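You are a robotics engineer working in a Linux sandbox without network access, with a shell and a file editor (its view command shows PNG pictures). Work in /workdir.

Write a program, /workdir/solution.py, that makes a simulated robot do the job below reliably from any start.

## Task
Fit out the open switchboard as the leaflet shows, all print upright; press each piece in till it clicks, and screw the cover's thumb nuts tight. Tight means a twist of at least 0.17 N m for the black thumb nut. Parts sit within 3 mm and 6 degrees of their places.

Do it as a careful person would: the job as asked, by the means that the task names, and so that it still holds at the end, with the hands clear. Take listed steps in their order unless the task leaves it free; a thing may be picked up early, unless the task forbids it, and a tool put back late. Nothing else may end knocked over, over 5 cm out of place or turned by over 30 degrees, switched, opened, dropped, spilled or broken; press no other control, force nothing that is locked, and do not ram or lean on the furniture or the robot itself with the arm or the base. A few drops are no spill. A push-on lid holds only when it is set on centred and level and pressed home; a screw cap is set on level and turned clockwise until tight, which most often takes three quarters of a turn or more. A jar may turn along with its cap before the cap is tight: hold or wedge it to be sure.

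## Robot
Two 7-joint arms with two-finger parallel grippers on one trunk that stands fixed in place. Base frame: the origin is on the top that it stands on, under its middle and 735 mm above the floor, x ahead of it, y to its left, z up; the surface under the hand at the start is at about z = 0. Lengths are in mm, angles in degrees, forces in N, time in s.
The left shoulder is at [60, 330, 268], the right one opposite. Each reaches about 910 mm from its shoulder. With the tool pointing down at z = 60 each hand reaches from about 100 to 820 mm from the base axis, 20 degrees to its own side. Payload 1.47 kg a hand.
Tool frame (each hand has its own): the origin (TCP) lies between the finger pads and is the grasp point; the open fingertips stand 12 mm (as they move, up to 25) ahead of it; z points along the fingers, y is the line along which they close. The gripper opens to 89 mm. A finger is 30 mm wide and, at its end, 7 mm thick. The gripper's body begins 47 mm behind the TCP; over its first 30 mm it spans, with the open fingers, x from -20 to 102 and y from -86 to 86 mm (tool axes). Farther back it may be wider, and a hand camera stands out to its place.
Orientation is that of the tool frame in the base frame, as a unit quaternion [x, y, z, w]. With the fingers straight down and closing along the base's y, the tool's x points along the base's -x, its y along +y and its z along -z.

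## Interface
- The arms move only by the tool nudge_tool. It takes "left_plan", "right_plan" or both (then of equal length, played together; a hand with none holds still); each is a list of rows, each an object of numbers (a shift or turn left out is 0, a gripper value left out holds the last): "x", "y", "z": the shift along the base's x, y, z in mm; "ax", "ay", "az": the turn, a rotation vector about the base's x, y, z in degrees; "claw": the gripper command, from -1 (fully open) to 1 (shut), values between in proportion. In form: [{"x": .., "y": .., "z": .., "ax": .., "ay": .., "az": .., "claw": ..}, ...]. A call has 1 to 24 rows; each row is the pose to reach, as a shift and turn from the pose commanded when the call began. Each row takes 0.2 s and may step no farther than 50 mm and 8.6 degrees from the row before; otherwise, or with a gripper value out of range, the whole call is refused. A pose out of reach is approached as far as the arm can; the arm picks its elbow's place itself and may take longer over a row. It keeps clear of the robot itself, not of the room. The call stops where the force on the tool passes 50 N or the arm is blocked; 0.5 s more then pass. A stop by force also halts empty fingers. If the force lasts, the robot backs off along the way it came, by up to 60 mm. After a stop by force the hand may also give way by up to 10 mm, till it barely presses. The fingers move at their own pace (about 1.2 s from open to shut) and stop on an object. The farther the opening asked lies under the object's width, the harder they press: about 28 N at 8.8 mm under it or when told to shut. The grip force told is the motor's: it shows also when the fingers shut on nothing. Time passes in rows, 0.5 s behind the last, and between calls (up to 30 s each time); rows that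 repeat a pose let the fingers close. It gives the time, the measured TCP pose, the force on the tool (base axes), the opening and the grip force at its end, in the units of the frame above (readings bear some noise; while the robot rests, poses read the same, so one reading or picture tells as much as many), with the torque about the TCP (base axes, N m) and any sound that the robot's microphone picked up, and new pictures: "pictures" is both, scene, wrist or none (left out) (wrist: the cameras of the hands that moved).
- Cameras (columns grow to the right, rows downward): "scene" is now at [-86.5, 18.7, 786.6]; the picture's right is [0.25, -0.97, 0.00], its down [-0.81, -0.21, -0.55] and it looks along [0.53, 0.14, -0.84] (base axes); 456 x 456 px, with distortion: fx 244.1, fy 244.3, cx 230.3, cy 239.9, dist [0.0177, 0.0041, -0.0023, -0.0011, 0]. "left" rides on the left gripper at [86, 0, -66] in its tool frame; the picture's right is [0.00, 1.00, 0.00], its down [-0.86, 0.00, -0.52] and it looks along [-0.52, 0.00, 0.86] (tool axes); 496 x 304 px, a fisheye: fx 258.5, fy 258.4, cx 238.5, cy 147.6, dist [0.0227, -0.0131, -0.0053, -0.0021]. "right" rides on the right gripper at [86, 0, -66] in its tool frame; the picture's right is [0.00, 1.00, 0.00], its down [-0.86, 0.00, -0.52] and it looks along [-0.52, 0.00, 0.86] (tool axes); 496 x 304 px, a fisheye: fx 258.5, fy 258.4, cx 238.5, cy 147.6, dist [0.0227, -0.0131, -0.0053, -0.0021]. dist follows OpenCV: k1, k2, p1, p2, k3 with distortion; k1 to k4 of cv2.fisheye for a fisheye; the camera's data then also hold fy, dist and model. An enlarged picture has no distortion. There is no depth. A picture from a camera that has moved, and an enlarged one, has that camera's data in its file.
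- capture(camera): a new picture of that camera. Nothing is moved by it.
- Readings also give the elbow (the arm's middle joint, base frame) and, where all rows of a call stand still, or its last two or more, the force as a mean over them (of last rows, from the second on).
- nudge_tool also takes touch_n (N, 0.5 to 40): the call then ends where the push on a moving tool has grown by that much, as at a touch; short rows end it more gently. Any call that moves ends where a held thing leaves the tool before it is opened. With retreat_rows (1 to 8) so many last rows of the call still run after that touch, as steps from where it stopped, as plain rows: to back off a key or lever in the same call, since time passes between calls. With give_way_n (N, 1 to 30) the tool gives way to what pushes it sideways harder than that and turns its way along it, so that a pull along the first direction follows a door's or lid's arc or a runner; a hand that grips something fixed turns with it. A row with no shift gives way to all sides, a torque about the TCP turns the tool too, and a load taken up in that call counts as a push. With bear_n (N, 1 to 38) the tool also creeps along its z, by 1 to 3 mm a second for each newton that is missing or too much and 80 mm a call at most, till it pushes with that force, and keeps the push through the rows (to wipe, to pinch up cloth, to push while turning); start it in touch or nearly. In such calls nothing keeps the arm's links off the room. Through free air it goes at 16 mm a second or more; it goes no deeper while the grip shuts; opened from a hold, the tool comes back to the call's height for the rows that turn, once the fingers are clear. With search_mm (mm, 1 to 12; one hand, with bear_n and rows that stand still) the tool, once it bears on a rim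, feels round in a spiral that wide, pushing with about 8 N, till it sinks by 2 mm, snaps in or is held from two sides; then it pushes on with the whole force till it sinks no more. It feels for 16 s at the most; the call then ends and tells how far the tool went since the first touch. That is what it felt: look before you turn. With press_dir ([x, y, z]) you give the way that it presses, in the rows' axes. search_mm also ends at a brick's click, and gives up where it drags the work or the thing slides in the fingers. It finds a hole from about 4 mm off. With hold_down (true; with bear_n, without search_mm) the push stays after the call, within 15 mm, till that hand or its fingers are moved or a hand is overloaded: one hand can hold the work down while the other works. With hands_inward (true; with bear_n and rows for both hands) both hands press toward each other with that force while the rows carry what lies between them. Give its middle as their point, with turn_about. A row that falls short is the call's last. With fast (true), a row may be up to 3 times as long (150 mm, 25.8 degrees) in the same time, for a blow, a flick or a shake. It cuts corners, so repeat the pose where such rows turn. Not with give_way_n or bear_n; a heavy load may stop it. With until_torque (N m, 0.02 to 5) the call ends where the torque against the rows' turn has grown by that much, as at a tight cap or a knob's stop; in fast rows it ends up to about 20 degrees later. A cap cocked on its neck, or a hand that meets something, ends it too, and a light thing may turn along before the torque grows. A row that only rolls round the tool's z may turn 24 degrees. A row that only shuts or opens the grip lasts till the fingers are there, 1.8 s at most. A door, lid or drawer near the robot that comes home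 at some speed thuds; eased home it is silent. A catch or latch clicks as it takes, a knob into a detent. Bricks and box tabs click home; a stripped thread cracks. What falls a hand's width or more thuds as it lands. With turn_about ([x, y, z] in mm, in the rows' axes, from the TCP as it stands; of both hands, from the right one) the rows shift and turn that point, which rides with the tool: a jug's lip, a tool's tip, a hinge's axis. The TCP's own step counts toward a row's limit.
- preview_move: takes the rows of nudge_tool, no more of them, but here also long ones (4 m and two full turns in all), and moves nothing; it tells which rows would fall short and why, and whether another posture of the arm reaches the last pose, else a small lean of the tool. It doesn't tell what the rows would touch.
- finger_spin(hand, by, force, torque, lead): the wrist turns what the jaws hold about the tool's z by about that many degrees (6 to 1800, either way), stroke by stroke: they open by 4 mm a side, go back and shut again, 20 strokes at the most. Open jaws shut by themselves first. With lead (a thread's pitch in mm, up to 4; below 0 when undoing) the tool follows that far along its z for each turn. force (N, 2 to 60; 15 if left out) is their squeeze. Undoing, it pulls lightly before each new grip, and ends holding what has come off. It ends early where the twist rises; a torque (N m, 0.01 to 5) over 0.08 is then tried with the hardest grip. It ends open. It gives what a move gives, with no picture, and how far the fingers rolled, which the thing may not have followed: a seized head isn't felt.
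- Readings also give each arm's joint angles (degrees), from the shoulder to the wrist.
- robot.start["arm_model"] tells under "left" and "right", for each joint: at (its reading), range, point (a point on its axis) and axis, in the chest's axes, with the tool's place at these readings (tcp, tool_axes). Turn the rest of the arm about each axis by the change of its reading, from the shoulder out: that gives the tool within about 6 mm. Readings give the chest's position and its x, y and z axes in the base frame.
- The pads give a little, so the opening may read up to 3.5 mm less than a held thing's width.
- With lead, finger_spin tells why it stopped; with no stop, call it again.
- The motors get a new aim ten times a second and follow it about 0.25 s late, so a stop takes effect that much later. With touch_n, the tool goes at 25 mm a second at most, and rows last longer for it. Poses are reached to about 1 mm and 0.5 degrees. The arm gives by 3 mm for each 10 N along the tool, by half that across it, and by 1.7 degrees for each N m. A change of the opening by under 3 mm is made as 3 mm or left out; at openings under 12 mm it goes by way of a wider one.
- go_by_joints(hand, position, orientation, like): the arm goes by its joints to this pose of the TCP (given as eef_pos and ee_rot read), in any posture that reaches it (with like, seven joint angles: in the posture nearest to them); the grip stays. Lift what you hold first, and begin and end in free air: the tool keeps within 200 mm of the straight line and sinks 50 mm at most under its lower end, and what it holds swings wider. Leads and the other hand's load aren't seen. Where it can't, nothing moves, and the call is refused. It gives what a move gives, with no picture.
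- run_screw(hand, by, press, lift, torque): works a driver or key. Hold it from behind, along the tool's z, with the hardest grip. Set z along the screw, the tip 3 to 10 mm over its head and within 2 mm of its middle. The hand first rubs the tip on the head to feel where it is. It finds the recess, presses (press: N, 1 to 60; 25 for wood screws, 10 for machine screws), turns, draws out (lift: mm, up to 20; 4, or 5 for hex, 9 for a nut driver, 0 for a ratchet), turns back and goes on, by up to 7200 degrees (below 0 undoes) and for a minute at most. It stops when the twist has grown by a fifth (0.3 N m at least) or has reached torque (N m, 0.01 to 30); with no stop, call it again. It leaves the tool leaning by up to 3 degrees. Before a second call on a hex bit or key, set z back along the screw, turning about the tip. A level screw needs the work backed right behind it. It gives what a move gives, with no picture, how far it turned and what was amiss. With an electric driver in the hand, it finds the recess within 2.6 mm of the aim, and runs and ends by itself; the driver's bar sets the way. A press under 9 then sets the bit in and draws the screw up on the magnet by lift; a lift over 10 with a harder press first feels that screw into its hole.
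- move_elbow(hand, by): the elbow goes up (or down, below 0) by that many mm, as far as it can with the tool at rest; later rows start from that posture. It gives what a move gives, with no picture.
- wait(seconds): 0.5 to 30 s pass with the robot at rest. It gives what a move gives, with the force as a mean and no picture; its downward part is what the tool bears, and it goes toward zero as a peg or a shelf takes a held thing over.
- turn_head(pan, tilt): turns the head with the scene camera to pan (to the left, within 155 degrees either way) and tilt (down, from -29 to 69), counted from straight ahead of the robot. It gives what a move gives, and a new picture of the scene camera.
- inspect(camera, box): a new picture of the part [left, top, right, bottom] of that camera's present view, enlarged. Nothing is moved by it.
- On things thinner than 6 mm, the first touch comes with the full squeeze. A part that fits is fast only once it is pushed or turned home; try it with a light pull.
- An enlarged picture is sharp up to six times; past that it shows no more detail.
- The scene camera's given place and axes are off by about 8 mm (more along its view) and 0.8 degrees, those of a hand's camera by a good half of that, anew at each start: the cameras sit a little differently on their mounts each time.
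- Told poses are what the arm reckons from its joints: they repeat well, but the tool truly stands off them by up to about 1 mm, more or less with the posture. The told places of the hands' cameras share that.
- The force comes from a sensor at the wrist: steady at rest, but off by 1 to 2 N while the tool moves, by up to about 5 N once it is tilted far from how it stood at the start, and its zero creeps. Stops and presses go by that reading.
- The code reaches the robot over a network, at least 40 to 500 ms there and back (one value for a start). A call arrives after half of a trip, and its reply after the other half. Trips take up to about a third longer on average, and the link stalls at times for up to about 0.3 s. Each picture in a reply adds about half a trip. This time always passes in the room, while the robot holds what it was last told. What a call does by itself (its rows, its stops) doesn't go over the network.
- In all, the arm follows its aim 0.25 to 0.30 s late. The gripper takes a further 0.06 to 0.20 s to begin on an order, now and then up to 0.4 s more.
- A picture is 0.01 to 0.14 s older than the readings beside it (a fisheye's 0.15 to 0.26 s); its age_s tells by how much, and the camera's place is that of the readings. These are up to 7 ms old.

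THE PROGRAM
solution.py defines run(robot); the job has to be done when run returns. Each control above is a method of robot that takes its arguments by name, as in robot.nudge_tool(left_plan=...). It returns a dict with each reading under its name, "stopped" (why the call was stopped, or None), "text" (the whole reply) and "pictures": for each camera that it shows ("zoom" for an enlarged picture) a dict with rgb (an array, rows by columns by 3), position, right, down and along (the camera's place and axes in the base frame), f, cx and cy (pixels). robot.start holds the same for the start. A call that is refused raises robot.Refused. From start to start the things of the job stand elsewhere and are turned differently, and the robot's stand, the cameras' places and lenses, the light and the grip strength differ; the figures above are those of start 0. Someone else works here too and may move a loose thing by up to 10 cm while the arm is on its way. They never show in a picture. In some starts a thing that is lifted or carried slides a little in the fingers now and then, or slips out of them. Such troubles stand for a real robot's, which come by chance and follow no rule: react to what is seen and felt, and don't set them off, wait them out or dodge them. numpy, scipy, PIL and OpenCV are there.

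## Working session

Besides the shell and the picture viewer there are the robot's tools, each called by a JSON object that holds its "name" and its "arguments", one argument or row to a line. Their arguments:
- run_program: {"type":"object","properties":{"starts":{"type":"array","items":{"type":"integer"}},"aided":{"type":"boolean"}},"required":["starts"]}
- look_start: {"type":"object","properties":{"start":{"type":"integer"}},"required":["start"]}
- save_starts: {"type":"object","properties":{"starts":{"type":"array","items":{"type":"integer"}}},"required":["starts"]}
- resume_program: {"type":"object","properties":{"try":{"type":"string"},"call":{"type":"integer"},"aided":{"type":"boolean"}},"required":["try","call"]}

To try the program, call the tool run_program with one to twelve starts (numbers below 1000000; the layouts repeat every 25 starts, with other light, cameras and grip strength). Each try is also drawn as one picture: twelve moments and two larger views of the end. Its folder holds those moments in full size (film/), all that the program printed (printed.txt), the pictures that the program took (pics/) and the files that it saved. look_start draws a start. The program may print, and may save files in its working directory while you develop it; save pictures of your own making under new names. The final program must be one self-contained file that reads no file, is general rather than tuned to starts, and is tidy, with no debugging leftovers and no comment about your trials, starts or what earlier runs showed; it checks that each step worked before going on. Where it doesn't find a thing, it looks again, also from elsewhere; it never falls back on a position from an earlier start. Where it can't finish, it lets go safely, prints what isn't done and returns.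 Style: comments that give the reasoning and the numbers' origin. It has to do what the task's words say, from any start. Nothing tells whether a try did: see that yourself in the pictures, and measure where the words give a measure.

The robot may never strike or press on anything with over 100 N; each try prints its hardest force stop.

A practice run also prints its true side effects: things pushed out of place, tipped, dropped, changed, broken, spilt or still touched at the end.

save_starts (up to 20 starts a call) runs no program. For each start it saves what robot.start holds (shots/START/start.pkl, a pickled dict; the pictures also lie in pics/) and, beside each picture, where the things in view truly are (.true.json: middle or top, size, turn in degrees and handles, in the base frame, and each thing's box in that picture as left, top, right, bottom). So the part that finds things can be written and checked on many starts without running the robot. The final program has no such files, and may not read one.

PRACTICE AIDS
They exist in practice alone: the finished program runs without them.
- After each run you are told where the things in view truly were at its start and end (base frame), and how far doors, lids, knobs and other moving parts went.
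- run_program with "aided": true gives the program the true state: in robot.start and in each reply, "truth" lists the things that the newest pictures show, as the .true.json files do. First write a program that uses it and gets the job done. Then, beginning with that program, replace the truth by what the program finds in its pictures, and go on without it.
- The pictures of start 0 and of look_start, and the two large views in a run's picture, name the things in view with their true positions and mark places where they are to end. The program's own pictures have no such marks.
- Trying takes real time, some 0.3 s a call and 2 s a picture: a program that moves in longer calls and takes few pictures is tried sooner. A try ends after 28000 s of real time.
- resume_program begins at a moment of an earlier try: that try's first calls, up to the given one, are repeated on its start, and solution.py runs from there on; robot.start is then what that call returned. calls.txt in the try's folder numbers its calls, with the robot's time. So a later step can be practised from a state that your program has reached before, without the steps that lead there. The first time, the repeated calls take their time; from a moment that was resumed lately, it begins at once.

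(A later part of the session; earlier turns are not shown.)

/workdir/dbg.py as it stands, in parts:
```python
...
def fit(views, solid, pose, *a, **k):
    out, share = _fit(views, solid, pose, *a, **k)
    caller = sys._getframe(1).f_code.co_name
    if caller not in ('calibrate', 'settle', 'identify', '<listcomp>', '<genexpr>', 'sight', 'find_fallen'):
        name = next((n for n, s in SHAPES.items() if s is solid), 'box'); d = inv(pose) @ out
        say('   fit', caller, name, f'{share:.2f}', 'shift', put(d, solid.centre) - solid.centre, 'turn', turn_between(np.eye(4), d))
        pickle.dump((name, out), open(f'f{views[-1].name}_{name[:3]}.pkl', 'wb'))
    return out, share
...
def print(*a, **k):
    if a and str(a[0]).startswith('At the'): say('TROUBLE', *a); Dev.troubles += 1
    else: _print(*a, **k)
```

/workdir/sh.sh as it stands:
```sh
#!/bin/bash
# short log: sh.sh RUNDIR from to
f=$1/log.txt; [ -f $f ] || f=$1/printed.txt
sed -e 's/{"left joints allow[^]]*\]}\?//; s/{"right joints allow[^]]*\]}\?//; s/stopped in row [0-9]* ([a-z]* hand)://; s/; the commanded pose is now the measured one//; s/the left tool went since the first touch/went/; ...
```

```bash
cd /workdir && ./sh.sh runs/039_start122 432 490 260
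```

```text
[432] t987 go_by_ l [547.4 404.2 169.4] [ 53.6 -0.5 169.4] F [0.1, -0.3, -1.2] o 44.8 g 27.3 
[433] sight yellow breaker 0.87 col 0.94 tool on piece [ 0.2 1. -0.6] [-0. 0.2 -0.1]
[433] fit aim box 0.70 shift [0.2 0.4 0.5] turn [-0. 0.1 -0.1]
[434] t992 l T8 [548.9 408.8 98.9] [57.9 1.7 98.9] F [0.2, -0.2, -1.3] o 44.8 g 27.0 
[434] miss [0.3 0.9 0.8] [ 0. -0.2 -0.1]
[435] sight yellow breaker 0.72 col 0.76 tool on piece [ 0.2 1.1 -0.2] [-0.1 0.5 0.3]
[435] fit aim box 0.73 shift [ 0.4 -0. 0.1] turn [-0. 0.1 0.1]
[436] t995 l T5 [547.4 406. 77.4] [54.9 0.7 77.4] F [0.3, 0.2, 0.3] o 44.8 g 27.4 TOUCH 
[436] miss [ 0.6 -0.2 3.7] [0.3 0.1 0.3]
[437] t998 l {'bear_n': 10, 'give_way_n': 2} [548.1 406.4 77.2] [55.7 0.5 77.2] F [-1.2, 0.3, 9.7] o 44.8 g 27.2 
[438] t1000 l {'bear_n': 20, 'give_way_n': 2} [547.3 406.4 75.9] [55.1 1.1 75.9] F [-1.1, -0.6, 18.6] o 44.8 g 27.2 {'heard': 'snap'}
[439] t1002 l {'bear_n': 1, 'give_way_n': 1} [547.2 406.4 75.9] [55. 1.2 75.9] F [1.4, 0.3, 0.2] o 44.8 g 27.5 
[440] t1004 l {'open': 53.8} [547. 406.4 75.9] [54.9 1.3 75.9] F [0.2, 0.2, 0.0] o 54.5 g 0.1 
[441] t1005 l [546.5 406.1 145.9] [ 54.3 1.5 145.9] F [-0.1, -0.2, -0.4] o 54.0 g 0.2 
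[441] PICK blue breaker left [429.6 194.4 37.2] score 1.60 merit 0.60 w 17.6 o 31.6 z [ 0. 0. -10.]
[442] t1013 go_by_ l [429.6 193.8 155.2] [-178.4 -66.4 155.2] F [0.3, -0.1, -0.3] o 54.5 g 0.1 
[443] t1015 l {'open': 31.6} [429.5 193.9 155.1] [-178.4 -66.2 155.1] F [0.1, 0.3, -0.2] o 31.2 g 0.1 
[445] t1019 l T8 [429.4 194.9 85.3] [-177.7 -65.5 85.3] F [0.1, -0.2, -0.3] o 31.2 g 0.0 
[445] miss [0. 0.9 0.4] [-0.2 -0.1 0.1]
[446] t1020 l {'open': 0.0} [429.4 194.9 85.3] [-177.7 -65.5 85.3] F [0.0, -0.4, 0.0] o 17.6 g 28.0 
[447] t1022 l [428.8 194.4 169.6] [-178.5 -65.4 169.6] F [0.0, -0.3, -0.2] o 0.0 g 21.4 the held thing left the tool 
[447] TROUBLE At the blue breaker: the blue breaker has left the fingers.
[448] t1023 l {'open': 9.0} [429. 194.4 169.9] [-178.4 -65.5 169.9] F [0.1, 0.1, -0.3] o 10.0 g 0.0 
[449] t1024 l [428.3 194.9 239.4] [-178.5 -64.7 239.4] F [0.2, 0.1, -0.5] o 10.0 g 0.0 
[449] LOOKAROUND [429.3 193.6 121.6]
[450] t1027 go_by_ l [465.5 224.3 306.7] [-131.4 -70.1 306.7] F [0.1, -0.1, -0.1] o 10.0 g 0.0 
[452] t1030 go_by_ l [412.1 237.9 306.8] [-159.6 -22.8 306.8] F [0.0, -0.3, -0.6] o 10.0 g 0.0 
[454] t1037 go_by_ l [382.5 190.3 307. ] [-214.2 -35.6 307. ] F [0.1, 0.1, -0.3] o 10.0 g 0.0 
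[456] t1040 go_by_ l [418.7 147.8 306.5] [-218.5 -91.3 306.5] F [0.1, 0.2, -0.2] o 10.0 g 0.1 
[458] t1043 go_by_ l [470.3 168.4 307.5] [-167.5 -113.1 307.5] F [0.4, 0.2, 0.0] o 10.0 g 0.1 
[459] check yellow breaker 0.79 col 0.94 [-2.5 4. -0.7] [-0.1 -0. -1.2]
[459] search 1s missing [] cover [807. 558. 11.] [0 0 1] 0.65; nut [584. 170. 8.] [0 0 1] 1.00; blank [532. 134. 9.] [1 0 0] 0.09; blank [149. 125. 8.] [1 0 0] 0.08; nut [689. 386. 8.] [0 0 1] 1.00; yellow breaker [334. 239. 37.] [0 0 1] 1.68; blue breaker [39
[459] PICK blue breaker right [393.9 177.2 8.8] score 0.10 merit -0.57 w 80.0 o 89.0 z [ -0. -0. -10.]
[460] t1049 go_by_ l [359.2 157.9 589.9] [-253.6 -42.1 589.9] F [0.1, 0.0, 0.0] o 10.0 g 0.0 
[461] t1052 go_by_ r [412.4 192.4 133.9] [-191.5 -55.2 133.9] F [-0.2, 0.2, 1.1] o 88.8 g 0.1 
[462] t1054 r {'open': 89.0} [411.9 193.1 134.5] [-191.4 -54.4 134.5] F [0.1, 0.1, 0.8] o 88.8 g 0.1 
[464] t1060 r T8 [412.7 191.6 25.6] [-191.9 -56. 25.6] F [-0.2, -0.1, 1.2] o 88.8 g 0.0 
[464] miss [ 0.5 0. -0.6] [-0.2 0.2 -0.1]
[465] t1062 r {'open': 0.0} [412.6 191.8 26.1] [-191.8 -55.8 26.1] F [0.1, 0.1, 1.4] o 80.0 g 27.7 
[466] t1063 r [412.2 190.7 124.9] [-192.9 -56.3 124.9] F [0.3, -0.1, -0.3] o 80.0 g 27.6 
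[466] HANDOVER
[467] t1066 go_by_ r [360.2 64.4 127.5] [-318.9 -109. 127.5] F [-0.3, -2.2, -1.3] o 80.0 g 27.3 
[468] t1069 go_by_ l [360.5 173.8 224.6] [-241.4 -31.8 224.6] F [-0.3, 1.0, 0.2] o 10.0 g 0.0 
[469] t1071 l {'open': 56.8} [360.6 173.6 224.8] [-241.5 -32. 224.8] F [-0.5, 1.2, 0.2] o 57.2 g 0.1 
[470] sight blue breaker 0.90 col 0.61 tool on piece [2.7 0.4 0.8] [ 0. 0. -0.]
[471] t1076 l T8 [359.2 107.7 159.3] [-289. -77.7 159.3] F [-0.1, 1.1, 0.2] o 57.2 g 0.1 
[471] miss [-0.3 0.1 -0.3] [-0.2 0.1 -0. ]
[472] t1078 l {'open': 0.0} [359.4 108.1 159.5] [-288.6 -77.5 159.5] F [1.3, 1.2, 0.4] o 44.8 g 27.8 
[473] t1080 r {'open': 89.0} [359.8 64.6 127.2] [-319. -108.6 127.2] F [-1.0, -2.3, -0.2] o 88.8 g 0.0 
[474] t1081 r [359.9 14.9 176. ] [-354. -143.9 176. ] F [-0.8, -2.4, -0.1] o 88.8 g 0.0 
[474] INSERT blue breaker real 1588 cpu 96
[475] t1083 go_by_ r [ 354.4 -330.4 354.7] [-601.7 -384.6 354.7] F [0.4, 0.0, 0.8] o 88.8 g 0.0 
[476] t1085 go_by_ l [414.6 145.2 189.9] [-223.3 -90.2 189.9] F [-0.2, 0.7, 0.2] o 12.4 g 1.1 stopped (left hand): the held thing left the tool {'heard': 'thud'}
[476] TROUBLE At the blue breaker: the blue breaker has left the fingers.
[477] t1086 l [411.3 185.9 246. ] [-196.9 -59.1 246. ] F [-0.1, 1.0, -0.1] o 0.0 g 21.0 {'heard': 'thud'}
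[477] LOOKAROUND [422.4 130.9 161.6]
[478] t1089 go_by_ l [452.2 168.2 306.5] [-180.4 -100.5 306.5] F [0.9, 0.0, -0.4] o 0.0 g 20.7 
[480] t1092 go_by_ l [396.3 170.5 307.3] [-218.4 -59.4 307.3] F [0.3, -0.2, -0.2] o 0.0 g 21.2 
[482] t1098 go_by_ l [377.4 117.7 307.2] [-269. -83.4 307.2] F [0.3, 0.0, -0.3] o 0.0 g 20.8 
[484] t1101 go_by_ l [421.4 83.6 307. ] [-262. -138.6 307. ] F [0.3, -0.1, 0.0] o 0.0 g 21.0 
[486] t1104 go_by_ l [467.6 115.4 306.7] [-206.8 -148.7 306.7] F [0.1, -0.2, -0.5] o 0.0 g 21.4 
[487] fit refit blue breaker 0.28 shift [2.3 0.1 4.1] turn [ 1.5 -3.6 -3.3]
[487] fit refit blue breaker 0.46 shift [-0.7 2.2 -2.8] turn [-1.8 -0.3 -2.3]
[487] fit refit blue breaker 0.47 shift [1.8 0.1 1.3] turn [ 1.1 3. -0.2]
[487] fit refit blue breaker 0.45 shift [-0.5 0.5 2. ] turn [-0.7 -2.7 0.3]
[487] fit refit blue breaker 0.40 shift [ 0. -0. 2.2] turn [1.7 2.5 0.5]
[487] fit refit blue breaker 0.28 shift [-0.7 0.7 7.1] turn [-0.7 1.4 -0.1]
[487] fit refit blue breaker 0.37 shift [ 1.3 -3.2 -1.4] turn [-5. -0. -2.1]
[487] fit refit blue breaker 0.38 shift [-0.9 -5.8 -3.4] turn [-5.6 0.4 -2.6]
[487] fit refit blue breaker 0.41 shift [-1.1 -4.4 1.1] turn [-1.2 -1.2 -2.2]
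[487] fit refit blue breaker 0.34 shift [ 1. -0.5 -1.9] turn [ 9.9 -1.8 2. ]
[487] fit refit blue breaker 0.45 shift [-0.5 1.4 4.5] turn [ 5.3 -2.6 0.1]
[487] fit refit blue breaker 0.36 shift [ 1.1 -8.3 0.7] turn [ 8.1 -2.1 2.1]
[487] fit refit blue breaker 0.39 shift [-1.1 3.7 -1.2] turn [-5.9 -2.3 1.6]
[487] fit refit blue breaker 0.26 shift [ 2.9 -2.2 1.6] turn [ 1.1 -6.1 -4. ]
[487] fit refit blue breaker 0.37 shift [1.5 4.7 2.5] turn [ 4.5 -0.2 -4.2]
[487] fit refit blue breaker 0.42 shift [-1.2 -7.7 -2.7] turn [ 2.7 -0.3 -2.1]
[487] fit refit blue breaker 0.42 shift [ 0.8 -0.9 4.1] turn [ 2.4 2.5 -3.1]
[487] fit refit blue breaker 0.30 shift [0.6 2.6 3.3] turn [ 0.5 -2.3 -2. ]
[487] fit refit blue breaker 0.44 shift [0. 0.8 4.3] turn [-2.7 -1. -2.7]
[487] fit refit blue breaker 0.31 shift [1. 1.4 5.6] turn [ 6.8 -1.8 -2.1]
[487] fit refit blue breaker 0.33 shift [-1.3 8.5 2.5] turn [1.8 2.3 3. ]
[487] fit refit blue breaker 0.35 shift [-0.6 -1.4 2.6] turn [ 1.7 2.3 -1.7]
[487] fit refit blue breaker 0.32 shift [-2.2 1.1 0.1] turn [-4.5 2. 2.8]
[487] fit refit blue breaker 0.29 shift [-1.5 -4. 4.6] turn [-9.6 3.6 -1.5]
[487] fit refit blue breaker 0.37 shift [-2.7 -8.3 1.5] turn [ 1.7 -2. -2.7]
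[487] fit refit blue breaker 0.45 shift [1.3 0.5 5.3] turn [-1. 2.1 1.4]
[487] fit refit blue breaker 0.42 shift [-0.9 -4. 1.5] turn [ 7. 7.2 -2.3]
[487] fit refit blue breaker 0.41 shift [-0.8 0.6 4.4] turn [ 1.2 -2.3 -1.7]
[487] fit refit blue breaker 0.40 shift [-0.3 -3.7 -2.6] turn [-7.3 -0. -0.6]
[487] fit refit blue breaker 0.33 shift [ 1.1 -2.9 -0.7] turn [ 8.2 -1.8 2. ]
[487] fit refit blue breaker 0.43 shift [-0. 0.7 1.7] turn [ 0.3 3.5 -2.1]
[487] fit refit blue breaker 0.28 shift [-1.7 -1.6 -2.7] turn [-6.6 -1.5 4.3]
[487] fit refit blue breaker 0.24 shift [ 1.1 -0.5 1.7] turn [0.9 0.3 1.8]
[487] fit refit blue breaker 0.31 shift [-0. -3.5 -1.9] turn [ 8.4 -0.3 -4. ]
[487] fit refit blue breaker 0.27 shift [-3.5 -0.6 0.2] turn [ 5.8 5.6 -4.8]
[487] fit refit blue breaker 0.25 shift [-3.3 -0.3 3.2] turn [ 0.9 -3.2 2.1]
[487] fit refit blue breaker 0.17 shift [2.5 2. 1.4] turn [ 5.1 1.8 -5.1]
[487] fit refit blue breaker 0.30 shift [1.8 2.4 3.3] turn [-5.9 -3.5 0.3]
[487] fit refit blue breaker 0.26 shift [-2.2 0.6 -3.8] turn [-2. -5. 0.1]
[487] fit refit blue breaker 0.27 shift [ 0.2 7. -1.2] turn [-0.6 -3.5 -4.5]
[487] fit refit blue breaker 0.38 shift [-2.4 -4.5 1.6] turn [-1.2 -0.1 -0.2]
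[487] fit refit blue breaker 0.23 shift [ 2.9 5.9 -2.3] turn [4. 8. 0.1]
[487] fit refit blue breaker 0.25 shift [3.3 6.9 0.3] turn [-3.8 5.3 -3.2]
[487] fit refit blue breaker 0.27 shift [ 1.4 0.9 -9.3] turn [3.2 6.3 7.7]
[487] fit refit blue breaker 0.25 shift [-0.6 0.2 3.9] turn [-6.3 3.6 1.3]
[487] fit refit blue breaker 0.22 shift [ 5.7 1.2 -3.8] turn [ 0.8 9.8 -4.9]
[487] fit refit blue breaker 0.32 shift [ 2.7 -1.6 4.9] turn [ 3.4 -2.9 4.1]
[487] fit refit blue breaker 0.20 shift [-2.6 -2.2 0.3] turn [-0.4 1.7 -1.5]
[487] fit refit blue breaker 0.25 shift [-2.4 -5.3 -3.9] turn [-6.4 -2.1 1.6]
[487] fit refit blue breaker 0.28 shift [ 1.2 -2.8 2.1] turn [ 1. 0.7 -4.8]
[487] fit refit blue breaker 0.26 shift [1.5 3.5 0.9] turn [-3.6 8.5 1.1]
[487] fit refit blue breaker 0.27 shift [-0.8 -1.3 -2.5] turn [-6.2 0.7 -1.3]
[487] fit refit blue breaker 0.31 shift [-0.4 1.8 1.1] turn [ 2.9 1.8 -1.1]
[487] fit refit blue breaker 0.27 shift [-2.8 0.5 -2.2] turn [-0.1 -4.5 4.2]
[487] fit refit blue breaker 0.33 shift [-4.3 -5.1 3.9] turn [ 0.2 -0.7 -0.2]
[487] fit refit blue breaker 0.17 shift [-1.1 -0.6 -4.4] turn [ 5.5 4.6 -1.1]
[487] fit refit blue breaker 0.11 shift [-4. 2.6 -1.6] turn [-2.6 -0.3 0.3]
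[487] fit refit blue breaker 0.22 shift [1.4 5.5 2.9] turn [ 0.3 0.7 -1.3]
[487] fit refit blue breaker 0.19 shift [ 2.3 -2.2 -2.2] turn [ 3. -3.1 -0.3]
[487] fit refit blue breaker 0.15 shift [ 0.1 -1.6 -5.6] turn [-2. -0.3 -0.3]
[487] fit refit blue breaker 0.17 shift [-2.2 5.1 -4.4] turn [ 1.7 -3.1 -2.4]
[487] fit refit blue breaker 0.30 shift [2. 0.3 4.6] turn [-2.2 4.5 -0. ]
[487] fit refit blue breaker 0.24 shift [ 0.7 -1.6 -4.1] turn [ 1.3 -3.5 0.9]
[487] fit refit blue breaker 0.28 shift [ 1.2 -2.8 -0.6] turn [-1. 2.8 0.1]
[487] fit refit blue breaker 0.24 shift [-2.4 -4.5 -0.3] turn [-3.5 -5.9 -2.2]
[487] fit refit blue breaker 0.16 shift [-2.7 -0.9 2.9] turn [ 3.6 -3.5 -4.4]
[487] fit refit blue breaker 0.22 shift [2.8 4.3 0.2] turn [-7.7 0. -7.8]
[487] fit refit blue breaker 0.27 shift [ 1.3 -1.6 -1.2] turn [ 4.7 3.8 -1. ]
[487] fit refit blue breaker 0.20 shift [3.3 1.5 4.7] turn [-2.7 5.6 2.1]
[487] fit refit blue breaker 0.24 shift [5.5 2.7 0.5] turn [-0.3 11.3 2.2]
[487] fit refit blue breaker 0.30 shift [-1.8 2.9 4.7] turn [ 1.3 -4.4 -0.4]
[487] fit refit blue breaker 0.27 shift [-1.1 -1.4 -0.8] turn [ 2.5 -2.7 0.1]
[487] fit refit blue breaker 0.26 shift [ 1.3 -5.4 -0.2] turn [ 1. 5.6 -3.1]
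[487] fit refit blue breaker 0.28 shift [-1.9 5.1 1. ] turn [-5.9 -1.5 -8. ]
[487] fit refit blue breaker 0.22 shift [ 0.3 5.2 -3.3] turn [-8.7 -4.3 4.5]
[487] fit refit blue breaker 0.33 shift [1.2 0.7 4.3] turn [ 3.3 -2.8 1.1]
[487] fit refit blue breaker 0.29 shift [ 0.7 -4.9 6.2] turn [ 2.9 4.8 -2.2]
[487] fit refit blue breaker 0.27 shift [-4.7 -4.4 -2.3] turn [ 6.4 3.9 -4.2]
[487] fit refit blue breaker 0.20 shift [ 4.7 2.1 -3. ] turn [1.6 0.6 5.7]
[487] fit refit blue breaker 0.25 shift [ 6. 2.1 -2.8] turn [-2.9 2.9 -1.6]
[487] fit refit blue breaker 0.17 shift [1.5 0.2 0.6] turn [-1. 6. -4.7]
[487] fit refit blue breaker 0.20 shift [ 1.1 2.3 -5. ] turn [-7.1 -7.5 -2.7]
[487] fit refit blue breaker 0.14 shift [ 2. -8.5 4.1] turn [-4.3 0.6 -0.4]
[487] fit refit blue breaker 0.16 shift [-2.8 -4.8 -0.8] turn [ 7.6 -6.7 -2.2]
[487] fit refit blue breaker 0.23 shift [-1.6 -0.1 -4.3] turn [-0.5 3.1 -4.4]
[487] fit refit blue breaker 0.26 shift [ 6.6 1.9 -1.1] turn [ 1.6 -3.8 -2.8]
[487] fit refit blue breaker 0.19 shift [2. 0.8 1.4] turn [ 1.8 -3.6 5.3]
[487] fit refit blue breaker 0.22 shift [-2.2 2.4 1.4] turn [-1.1 -5.6 3.1]
[487] fit refit blue breaker 0.27 shift [-4.5 2.9 1.3] turn [ 4.6 -3.8 1.5]
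[487] fit refit blue breaker 0.29 shift [-1.2 1.5 6.3] turn [ 0.3 -5.1 0.4]
[487] fit refit blue breaker 0.26 shift [-1.1 -3.4 0.3] turn [ 3.5 -7.3 0.1]
[487] fit refit blue breaker 0.31 shift [-1. -4. -0.4] turn [-0.9 -0.4 0.6]
[487] fit refit blue breaker 0.35 shift [ 1.2 -2.1 3.1] turn [ 2.2 -0.2 2.5]
[487] fit refit blue breaker 0.37 shift [ 3.3 7.3 10.5] turn [0.2 5. 1. ]
[487] fit refit blue breaker 0.26 shift [ 3.4 -0.6 -4.8] turn [1.3 0.7 2.7]
[487] fit refit blue breaker 0.16 shift [2.9 5.1 1.7] turn [-4.6 -3.9 4.6]
[487] fit refit blue breaker 0.35 shift [ 0.2 -0.6 1.2] turn [-8. -0.8 4. ]
[487] fit refit blue breaker 0.13 shift [-0.1 -2.4 3.5] turn [-4.2 4.8 -0.9]
[487] fit refit blue breaker 0.36 shift [5.7 2.5 7.6] turn [-2. 4.5 3. ]
[487] fit refit blue breaker 0.30 shift [ 5.8 6.3 -6.5] turn [-1.2 -1.6 -0.9]
[487] fit refit blue breaker 0.29 shift [1.6 1.1 2.4] turn [-1. 2.7 -1.5]
[487] fit refit blue breaker 0.23 shift [ 3.5 -0.1 2.7] turn [-5. -1.1 -6.7]
[487] fit refit blue breaker 0.29 shift [ 0.6 -1.2 5.2] turn [-2.7 1.8 5.9]
[487] fit refit blue breaker 0.17 shift [ 2.8 -3.1 -2.3] turn [ 4.5 2.8 -3.2]
[487] fit refit blue breaker 0.30 shift [-0.3 -1.1 6.6] turn [-3.8 -2.7 0.1]
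[487] fit refit blue breaker 0.16 shift [-2.5 2.6 -0.8] turn [ 5.1 -4.5 2.7]
[487] fit refit blue breaker 0.22 shift [-3.6 0.2 -0.1] turn [-1.3 -4.8 7.6]
[487] fit refit blue breaker 0.15 shift [ 1.5 -4.3 -1.5] turn [1. 3. 3.6]
[487] fit refit blue breaker 0.15 shift [-2.5 4.1 1.1] turn [-5.4 1.4 -3.8]
[487] fit refit blue breaker 0.25 shift [2.5 0.7 5. ] turn [-5.4 5.2 -5.9]
[487] fit refit blue breaker 0.17 shift [ 1.1 -0.7 2.8] turn [1.4 3. 7. ]
[487] fit refit blue breaker 0.11 shift [ 4.6 -4.8 -1.6] turn [ 2.1 -2.5 -0.8]
[487] fit refit blue breaker 0.18 shift [-0.6 -0.7 0.9] turn [-6.2 8.4 2. ]
[487] fit refit blue breaker 0.25 shift [-3. -6. 0.3] turn [ 1.8 -4. -6.4]
[487] fit refit blue breaker 0.26 shift [-0.9 1.7 -1.7] turn [-0.4 2.4 6.2]
[487] fit refit blue breaker 0.17 shift [-2.5 -2.5 1.8] turn [ 6.3 -3.7 -4.5]
[487] fit refit blue breaker 0.25 shift [ 0.3 -0.9 4.1] turn [ 1.5 -4.5 -2.8]
[487] fit refit blue breaker 0.13 shift [-1.7 -1.2 -3.8] turn [ 2.7 3.5 -0.1]
[487] fit refit blue breaker 0.21 shift [-2.2 2.3 3.7] turn [ 3.3 -1.2 -1.7]
[487] fit refit blue breaker 0.26 shift [-4. -4.4 -0.8] turn [-1.4 -5.8 -2.2]
[487] fit refit blue breaker 0.40 shift [-0.3 -1.1 -4.4] turn [ 5.5 -5.5 3.2]
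[487] fit refit blue breaker 0.24 shift [-4.2 8.8 -6.2] turn [ 8. -1.9 -4.2]
[487] fit refit blue breaker 0.32 shift [-0. -9.2 2.6] turn [0. 3.9 5.8]
[487] fit refit blue breaker 0.25 shift [-2.8 -3. -6.7] turn [ 6.6 -2.6 -2.6]
[487] fit refit blue breaker 0.34 shift [ 1.8 -0.6 -6.2] turn [ 1. -1.6 9.1]
[487] fit refit blue breaker 0.39 shift [-0.6 1.8 -1.6] turn [ 3.7 -4.3 -5.1]
[487] fit refit blue breaker 0.25 shift [-7.3 -7.6 -1.4] turn [-3.9 -8.4 -1.9]
[487] fit refit blue breaker 0.39 shift [ 1. 9.2 -3.8] turn [-4. -8.4 -5.5]
[487] fit refit blue breaker 0.41 shift [-0.5 -3.6 1.5] turn [-1.2 -2. 9.1]
[487] fit refit blue breaker 0.26 shift [-3. 2.8 -2.9] turn [ 1.4 -5.1 3. ]
[487] fit refit blue breaker 0.39 shift [-3.5 -5.1 0.1] turn [1.8 3.6 0.6]
[487] fit refit blue breaker 0.21 shift [-4.2 -0.9 -3.5] turn [ 8.3 -6.6 -2.4]
[487] fit refit blue breaker 0.22 shift [-0.7 8.3 -3.5] turn [ 1.6 -8.3 -1.6]
[487] fit refit blue breaker 0.14 shift [-5.4 -0.9 -4.3] turn [ -7. -6.6 -10.2]
[487] fit refit blue breaker 0.12 shift [-5.2 0.3 2.8] turn [-7. -9.9 -2.2]
[487] fit refit blue breaker 0.49 shift [-0.7 3.5 7.1] turn [-3.6 5.1 2.2]
[487] fit refit blue breaker 0.42 shift [5.2 1.8 5.2] turn [ 8.9 6. -3.8]
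[487] fit refit blue breaker 0.20 shift [ 0.7 5.3 -5. ] turn [ -8.9 -10.2 3.3]
[487] fit refit blue breaker 0.35 shift [-2.9 2.1 3. ] turn [-3.2 0.6 2.7]
[487] fit refit blue breaker 0.43 shift [ 0.8 -1.6 -11.6] turn [ -9.9 -10.2 9.8]
[487] fit refit blue breaker 0.33 shift [ 3.3 0.9 -1.6] turn [12.7 7.1 6.8]
[487] fit refit blue breaker 0.26 shift [ 0.5 7.4 -0.8] turn [-9.5 -9.9 4.2]
[487] fit refit blue breaker 0.25 shift [-3.1 3.9 -2.2] turn [-2.1 -9.9 -9.2]
[487] fit refit blue breaker 0.46 shift [-5.5 0.3 0.4] turn [-0.1 -4.2 3.7]
[487] fit refit blue breaker 0.47 shift [5.2 0. 2.5] turn [-2. 7.3 10.7]
[487] fit refit blue breaker 0.33 shift [ 0.6 5.2 -1.1] turn [-6.9 3.5 -9.6]
[487] fit refit blue breaker 0.30 shift [ 8.1 -2.9 -2.1] turn [ 9.9 7.6 -1.9]
[487] fit refit blue breaker 0.26 shift [ 1.4 3.1 -3.9] turn [ 8.7 -3.1 7.4]
[487] fit refit blue breaker 0.41 shift [1.9 4.2 0.8] turn [ 3.9 0.2 -6.5]
[487] fit refit blue breaker 0.27 shift [ 3.1 5.5 -2.6] turn [-9.5 3.5 -2.3]
[487] fit refit blue breaker 0.41 shift [0.1 6.5 3. ] turn [6. 5.3 4.5]
[487] fit refit blue breaker 0.27 shift [-0.3 -1.7 -2. ] turn [-6.6 -1.6 -0.3]
[487] fit refit blue breaker 0.33 shift [-2.3 5.8 -2.4] turn [-12.4 10.4 -0.5]
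[487] fit refit blue breaker 0.24 shift [-0. -4.2 -2.2] turn [ 1.6 -7.7 -7.4]
[487] fit refit blue breaker 0.28 shift [4.5 4.7 3.3] turn [ 6.7 -2.1 0.1]
[487] fit refit blue breaker 0.35 shift [ 2. -2.2 -3.1] turn [-6.8 10.1 -1.5]
[487] fit refit blue breaker 0.15 shift [-0.7 -0.8 -3.8] turn [-9.8 7.9 -1.8]
[487] fit refit blue breaker 0.21 shift [ 0.4 0.6 -0.5] turn [ 2.3 -8. 3. ]
[487] fit refit blue breaker 0.35 shift [-2.2 -1.1 4.4] turn [ 4.1 -0.6 2.7]
[487] fit refit blue breaker 0.19 shift [-1.7 -4.8 -1. ] turn [-7.9 8. 6.1]
[487] fit refit blue breaker 0.35 shift [-1.9 -7. -1.5] turn [ 1.1 -7.6 -9. ]
[487] fit refit blue breaker 0.24 shift [ 4.2 4.3 -2.5] turn [-0.8 2.5 -8.4]
[487] fit refit blue breaker 0.37 shift [-0.8 0.8 1.9] turn [ 1.1 8. -1.7]
[487] fit refit blue breaker 0.31 shift [-1.6 -6.7 -3.6] turn [-9.7 -0.2 -3. ]
[487] fit refit blue breaker 0.28 shift [ 0.6 -2.9 3.6] turn [-1.8 5.9 -4.1]
[487] fit refit blue breaker 0.30 shift [ 0.7 0.2 -1.8] turn [-5.1 -1.7 4. ]
[487] fit refit blue breaker 0.30 shift [ 0.9 -3.7 3.4] turn [-2.4 -1.1 -3.1]
[487] fit refit blue breaker 0.23 shift [-1.6 -1.2 -2.4] turn [ 3.5 -2.8 -1.5]
[487] fit refit blue breaker 0.33 shift [ 2.5 -2.1 5.1] turn [8. 0.2 5.5]
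[487] fit refit blue breaker 0.30 shift [ 6.6 1.7 -0.1] turn [-2.2 5.8 0.3]
[487] fit refit blue breaker 0.24 shift [0.2 1.4 5.5] turn [1.8 2.4 1.4]
[487] fit refit blue breaker 0.36 shift [0.2 2.9 4.2] turn [-0.8 0.1 -0.3]
[487] fit refit blue breaker 0.38 shift [-0.9 6.3 2.1] turn [-0.5 3.3 4.3]
[487] fit refit blue breaker 0.33 shift [-0.4 0.5 -1.4] turn [-3.2 5.1 -5.3]
[487] fit refit blue breaker 0.36 shift [-0.9 2.1 -1.8] turn [ 0.2 -4.5 2.1]
[487] fit refit blue breaker 0.35 shift [-1.7 -1.1 2.2] turn [ 3.1 -5.2 -1.2]
[487] fit refit blue breaker 0.33 shift [5.2 2.5 3.9] turn [-4. 13.8 7.7]
[487] fit refit blue breaker 0.34 shift [ 1. -3.9 -1.4] turn [-7.9 9.3 1.5]
[487] fit refit blue breaker 0.34 shift [ 1.6 -4.2 7. ] turn [ 9.3 -4.4 -3.5]
[487] fit refit blue breaker 0.23 shift [ 1.5 -4.3 -1.8] turn [-6.3 -2.2 -2.8]
[487] fit refit blue breaker 0.30 shift [1.9 0.1 8.8] turn [-1.5 -0.8 1. ]
[487] fit refit blue breaker 0.36 shift [-0.7 1.3 3. ] turn [ 1.2 2.1 -4.9]
[487] fit refit blue breaker 0.27 shift [-2. -3.6 -3.1] turn [ 1.8 -3.3 -1.6]
[487] fit refit blue breaker 0.31 shift [ 2.8 -2.1 -1.7] turn [-2.1 2.7 -0.8]
[487] fit refit blue breaker 0.37 shift [5.4 4.8 6.3] turn [-0.7 10.3 10.9]
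[487] fit refit blue breaker 0.36 shift [-0.2 -1.7 -3.1] turn [-6.5 -1.1 0.7]
[487] fit refit blue breaker 0.28 shift [ 3.3 -0.9 3.3] turn [-0.5 4.8 1.7]
[487] fit refit blue breaker 0.24 shift [-1.6 0.3 5.4] turn [ 8. -8.5 1.9]
[487] fit refit blue breaker 0.28 shift [0.5 0.1 4.4] turn [ 0.6 -0.7 4.6]
[487] fit refit blue breaker 0.52 shift [6. 0.5 1.5] turn [-4. -1.8 -1.2]
[487] fit refit blue breaker 0.14 shift [-1. -1.7 1.6] turn [12.5 -0.9 -2.7]
[487] fit refit blue breaker 0.12 shift [-3.4 -6.5 -1.2] turn [ 3.6 -0.3 -0.8]
[487] fit refit blue breaker 0.16 shift [ 6.1 8.3 -0. ] turn [1.8 1.9 1.9]
[487] fit refit blue breaker 0.16 shift [11.1 7.2 5.8] turn [ 3.4 4.7 -10.7]
[487] fit refit blue breaker 0.35 shift [-0. -0.4 5.6] turn [-0.9 0.2 -5.3]
[487] fit refit blue breaker 0.33 shift [-0.1 3.8 9.1] turn [-7.2 -6.9 1.3]
[487] fit refit blue breaker 0.13 shift [-2.3 -0.4 -2.2] turn [-5.2 -1. -6.1]
[487] fit refit blue breaker 0.31 shift [4.2 2.6 9.6] turn [-7.8 0.5 0.7]
[487] fit refit blue breaker 0.13 shift [2.3 6.7 7.6] turn [12. 6.8 -4.9]
[487] fit refit blue breaker 0.20 shift [-0.4 -5.2 -3.1] turn [4.3 3.7 1.1]
[487] fit refit blue breaker 0.29 shift [-0.5 -1. 7.9] turn [ -8. -11.1 1.1]
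[487] fit refit blue breaker 0.35 shift [1.8 3.2 1.8] turn [-5.2 2.3 6. ]
[487] fit refit blue breaker 0.33 shift [-2.8 7.4 3. ] turn [-6.9 -2.1 14.7]
[487] fit refit blue breaker 0.23 shift [-1.8 -6.8 14.5] turn [-3.8 -2.2 -4.8]
[487] fit refit blue breaker 0.40 shift [-0.6 -2. 5.8] turn [-7.1 -2.1 -7.7]
[487] fit refit blue breaker 0.32 shift [ 0.3 -0.8 3.2] turn [ -4.1 8.6 -10. ]
[487] fit refit blue breaker 0.31 shift [-0.9 2.3 4.7] turn [-6.1 2.2 -9.6]
[487] fit refit blue breaker 0.33 shift [ 0.7 -3.3 6.5] turn [-0.7 8.3 3.9]
[487] fit refit blue breaker 0.23 shift [ 0.6 -7.7 3.1] turn [8.1 4. 1.1]
[487] fit refit blue breaker 0.24 shift [-3.9 2.4 1.8] turn [-4.1 1.6 -7.6]
[487] fit refit blue breaker 0.28 shift [-3.2 0.7 -0.5] turn [ 5.1 1. -5. ]
[487] fit refit blue breaker 0.32 shift [0.3 1.4 3.2] turn [ 3.2 6.3 -4.7]
[487] fit refit blue breaker 0.25 shift [-6.9 2.3 1. ] turn [ 3.4 -3.7 -2.8]
[487] fit refit blue breaker 0.20 shift [-1.7 -3. 6.7] turn [-1.4 -3.8 3.6]
[487] fit refit blue breaker 0.39 shift [-0.7 0.8 4.1] turn [ 2.9 0.7 -4.8]
[487] fit refit blue breaker 0.21 shift [ 2.2 -1. -3.3] turn [-4.1 2.8 -2.5]
[487] fit refit blue breaker 0.32 shift [-0.8 -2.6 4. ] turn [ 1.1 3.7 -9.5]
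[487] fit refit blue breaker 0.28 shift [ 0.9 -0.1 0.8] turn [ -1.3 -10.5 3.6]
[487] fit refit blue breaker 0.23 shift [-3.4 -5. 4. ] turn [ 5.4 -3.1 -6.5]
[487] fit refit blue breaker 0.33 shift [ 1.8 -1.1 -2. ] turn [ 5.8 -0.9 2.3]
[487] fit refit blue breaker 0.24 shift [ 1.4 1.7 -0.5] turn [-2.7 1.1 -0.9]
[487] fit refit blue breaker 0.31 shift [ 1.5 -1.8 -0.6] turn [ 1.9 -2.6 -3.8]
[487] fit refit blue breaker 0.25 shift [ 0.8 2.2 -8. ] turn [ 0.7 0.6 -3.6]
[487] fit refit blue breaker 0.37 shift [ 5.1 1.8 -1.7] turn [ 3.5 -10.7 -0.4]
[487] fit refit blue breaker 0.28 shift [-4.3 -2.7 -0.9] turn [ 1.5 -11.4 -3.2]
[487] fit refit blue breaker 0.34 shift [-2.1 -3.3 -2.4] turn [ 5.8 -8.5 2.6]
[487] fit refit blue breaker 0.31 shift [ 4.7 1.6 -4.7] turn [ 1.3 -1. 3.7]
[487] fit refit blue breaker 0.20 shift [ 2.5 -0.3 -5.9] turn [ 1.1 -5.9 -7.3]
[487] fit refit blue breaker 0.33 shift [ 3.8 0. -3.2] turn [ 5.8 -11.3 -9.7]
[487] fit refit blue breaker 0.29 shift [ 2.3 -3.2 1.2] turn [ 6.4 -5.6 4.9]
[487] fit refit blue breaker 0.30 shift [ 1.6 2.3 -0.6] turn [ -0.5 -13.5 1.4]
[487] fit refit blue breaker 0.31 shift [ 1.8 -3.2 -1.6] turn [4.4 0.5 4.1]
[487] fit refit blue breaker 0.30 shift [ 0.3 0.9 -4.2] turn [-9.5 -1.2 2.9]
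[487] fit refit blue breaker 0.43 shift [ 0.9 -3.7 -1.3] turn [ 5.5 -6.5 -8.3]
[487] fit refit blue breaker 0.49 shift [-1.2 1.5 4.4] turn [-5.3 -5. 4.6]
[487] fit refit blue breaker 0.25 shift [-2.8 3.6 -3.9] turn [-7.3 -6.5 2.7]
[487] fit refit blue breaker 0.41 shift [-2.7 -4. -0.2] turn [ 2.5 -3.7 -8.2]
[487] fit refit blue breaker 0.38 shift [-4.4 -2.1 2. ] turn [-0.6 -5.5 -1.7]
[487] fit refit blue breaker 0.50 shift [-0.1 -0.1 0. ] turn [ -2.3 -9.3 -12.8]
[487] fit refit blue breaker 0.22 shift [-3.6 4. -1.8] turn [-7.8 -8.3 -1.7]
[487] fit refit blue breaker 0.48 shift [-2.2 -1.9 1.3] turn [ 10.8 -10.9 -5.9]
[487] fit refit blue breaker 0.45 shift [ 8.9 -3.5 -1.3] turn [-2.5 5.1 -9.8]
[487] fit refit blue breaker 0.43 shift [ 0.8 -2.1 2.6] turn [-4.6 10. 0.5]
[487] fit refit blue breaker 0.23 shift [-6.2 2.7 -2.3] turn [ 1.3 -3.5 -7.4]
[487] fit refit blue breaker 0.30 shift [ 5.9 -1.2 -0.3] turn [-0.9 -0.7 3.3]
[487] fit refit blue breaker 0.47 shift [-3.9 -3. 3.9] turn [-4.5 -3.4 -7.5]
[487] fit refit blue breaker 0.44 shift [-1.9 3.2 -3.4] turn [ -5.1 -15.7 -1.7]
[487] fit refit blue breaker 0.40 shift [-3.1 -4.9 -3.7] turn [4.4 3.2 2.1]
[487] fit refit blue breaker 0.19 shift [ 0.9 -6.3 -4.2] turn [9.2 1.9 0.9]
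[487] fit refit blue breaker 0.23 shift [-0.8 -2.9 0.3] turn [-1.9 -0.4 4.8]
[487] fit refit blue breaker 0.18 shift [0.2 0.6 1.7] turn [-0.6 6.7 -7.4]
[487] fit refit blue breaker 0.43 shift [2.2 0.8 0.5] turn [-12.8 -1.2 -0.4]
[487] fit refit blue breaker 0.22 shift [-5.4 -4.5 -2.3] turn [-1.5 -4.1 -9.3]
[487] fit refit blue breaker 0.43 shift [-0.5 3.3 1.3] turn [-2.7 -6. -4.4]
[487] fit refit blue breaker 0.40 shift [-0.3 -0.6 -1.8] turn [ 2.9 -8.4 4.2]
[487] fit refit blue breaker 0.43 shift [-2.5 -3.9 -1.4] turn [-4.1 8.6 1. ]
[487] fit refit blue breaker 0.43 shift [-1. -3.7 0.4] turn [ 4.4 14.1 -9.2]
[487] fit refit blue breaker 0.37 shift [ 1.4 1.2 -2.6] turn [3.4 3.2 5.8]
[487] fit refit blue breaker 0.37 shift [-0.5 -1. -0.1] turn [ 5.3 -9.1 -1.5]
[487] fit refit blue breaker 0.44 shift [-0.6 1.1 -1.1] turn [ 0.2 -5.2 6.7]
[487] fit refit blue breaker 0.42 shift [2.3 2.3 0.3] turn [ 4.2 10.4 6. ]
[487] fit refit blue breaker 0.24 shift [-0.8 3.3 3.3] turn [2. 3.8 1.2]
[487] fit refit blue breaker 0.37 shift [ 0.3 3.3 -3.8] turn [-1.7 5.1 -2.5]
[487] fit refit blue breaker 0.25 shift [ 1.4 5.8 -3.3] turn [-2.1 1. -2.3]
[487] fit refit blue breaker 0.42 shift [ 3.3 6.4 -1.4] turn [-4.7 1.8 -6.6]
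[487] fit refit blue breaker 0.24 shift [-0.8 5.9 -0.2] turn [10.8 3.4 -4.6]
[487] fit refit blue breaker 0.43 shift [1.2 1.4 1.1] turn [4.3 3.2 7. ]
[487] fit refit blue breaker 0.43 shift [2.1 0.7 0.2] turn [-2.2 -0.3 -4.8]
[487] fit refit blue breaker 0.29 shift [ 3.5 9. -1.5] turn [-2.5 -3. -1.2]
[487] fit refit blue breaker 0.37 shift [ 4.3 -0.9 1.9] turn [ 1.4 -6.1 -2.4]
[487] fit refit blue breaker 0.22 shift [ 0.1 5.2 -0.3] turn [-1.2 2.1 0.2]
[487] fit refit blue breaker 0.20 shift [-0.2 7.7 -0.6] turn [-4.9 7.7 0.5]
[487] fit refit blue breaker 0.37 shift [ 0.2 -1.4 5.1] turn [ 3.3 -0.7 -3.7]
[487] fit refit blue breaker 0.23 shift [ 1.2 1.5 -0.2] turn [ 4. 11. -2.6]
[487] fit refit blue breaker 0.29 shift [-4.7 0.2 2.6] turn [ -6.4 0.9 -10.9]
[487] fit refit blue breaker 0.23 shift [-2.4 -2. 1. ] turn [4.4 2.7 2.6]
[487] fit refit blue breaker 0.23 shift [-0.6 -3.8 8.6] turn [-2. 2.3 -3.6]
[487] fit refit blue breaker 0.29 shift [-1.6 -1. 5. ] turn [-2.7 -0.5 -1.6]
[487] fit refit blue breaker 0.30 shift [-4.5 -3.2 9.6] turn [ 4.4 -2. 3.2]
[487] fit refit blue breaker 0.31 shift [ 0.1 -3. 5.1] turn [-3.3 5.5 2.8]
[487] fit refit blue breaker 0.33 shift [ 3.3 0.3 -2.5] turn [-0.4 -3. 2.4]
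[487] fit refit blue breaker 0.28 shift [-6.8 -3.2 6.4] turn [-2.8 0.9 -6.5]
[487] fit refit blue breaker 0.36 shift [ 1.8 -1.2 3.3] turn [-7.4 -4.6 0. ]
[487] fit refit blue breaker 0.26 shift [-2.2 -3.6 -1. ] turn [2.7 1.4 1.5]
[487] fit refit blue breaker 0.36 shift [-3.4 -3.2 6.3] turn [-2.9 -1.8 -3.5]
[487] fit refit blue breaker 0.21 shift [-2.4 -3.1 3.3] turn [ 0. -0.9 -2.8]
[487] fit refit blue breaker 0.28 shift [ 0.1 -2. 2. ] turn [2.9 2.2 1.2]
[487] fit refit blue breaker 0.35 shift [-2.8 0.1 2.6] turn [-7.8 -0.5 -0.7]
[487] FALLEN blue breaker [('0.26', array([356.4, 348. , 36.8]), array([-6.9, 4.3, -5.8]))] 37s
[487] search 38s missing ['blue breaker'] cover [807. 558. 11.] [0 0 1] 0.65; nut [584. 170. 8.] [0 0 1] 1.00; blank [532. 133. 9.] [1 0 0] 0.09; blank [150. 125. 8.] [1 0 0] 0.08; nut [689. 386. 8.] [0 0 1] 1.00; yellow breaker [334. 239. 37.] [0 0 1] 1.68
[487] SURVEY
[488] t1138 go_by_ l [684. 520. 336.4] [232.1 -14.9 336.4] F [0.3, -0.7, -0.6] o 0.0 g 20.7 
[490] t1140 go_by_ l [763.3 352.1 319.2] [ 169.7 -189.8 319.2] F [0.9, -0.6, -0.5] o 0.0 g 20.6 
```

```bash
cd /workdir && sed -i "s/'sight', 'find_fallen')/'sight', 'find_fallen', 'refit')/" dbg.py && python3 - <<'P'
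import glob,re,os
for d in sorted(glob.glob('runs/0[123]*')):
    f=d+'/log.txt'
    if not os.path.exists(f): f=d+'/printed.txt'
    if not os.path.exists(f) or d[5:8] in('030','031'): continue
    L=[l for l in open(f).read().split('\n') if 'fit refit' not in l]
    n=sum('INSERT' in l for l in L)
    for i,l in enumerate(L):
        if 'TROUBLE' in l and 'left the fingers' in l:
            prev=[x for x in L[max(0,i-4):i] if re.match(r'\[\d+\]\s+t\d',x)]
            print(d[5:],n,l.split(':')[1][:22],'|',re.sub(r'\s+',' ',prev[-1])[:60] if prev else '', 'thud' if prev and 'thud' in prev[-1] else '')
P
```

```text
Traceback (most recent call last):
  File "<stdin>", line 11, in <module>
IndexError: list index out of range
```

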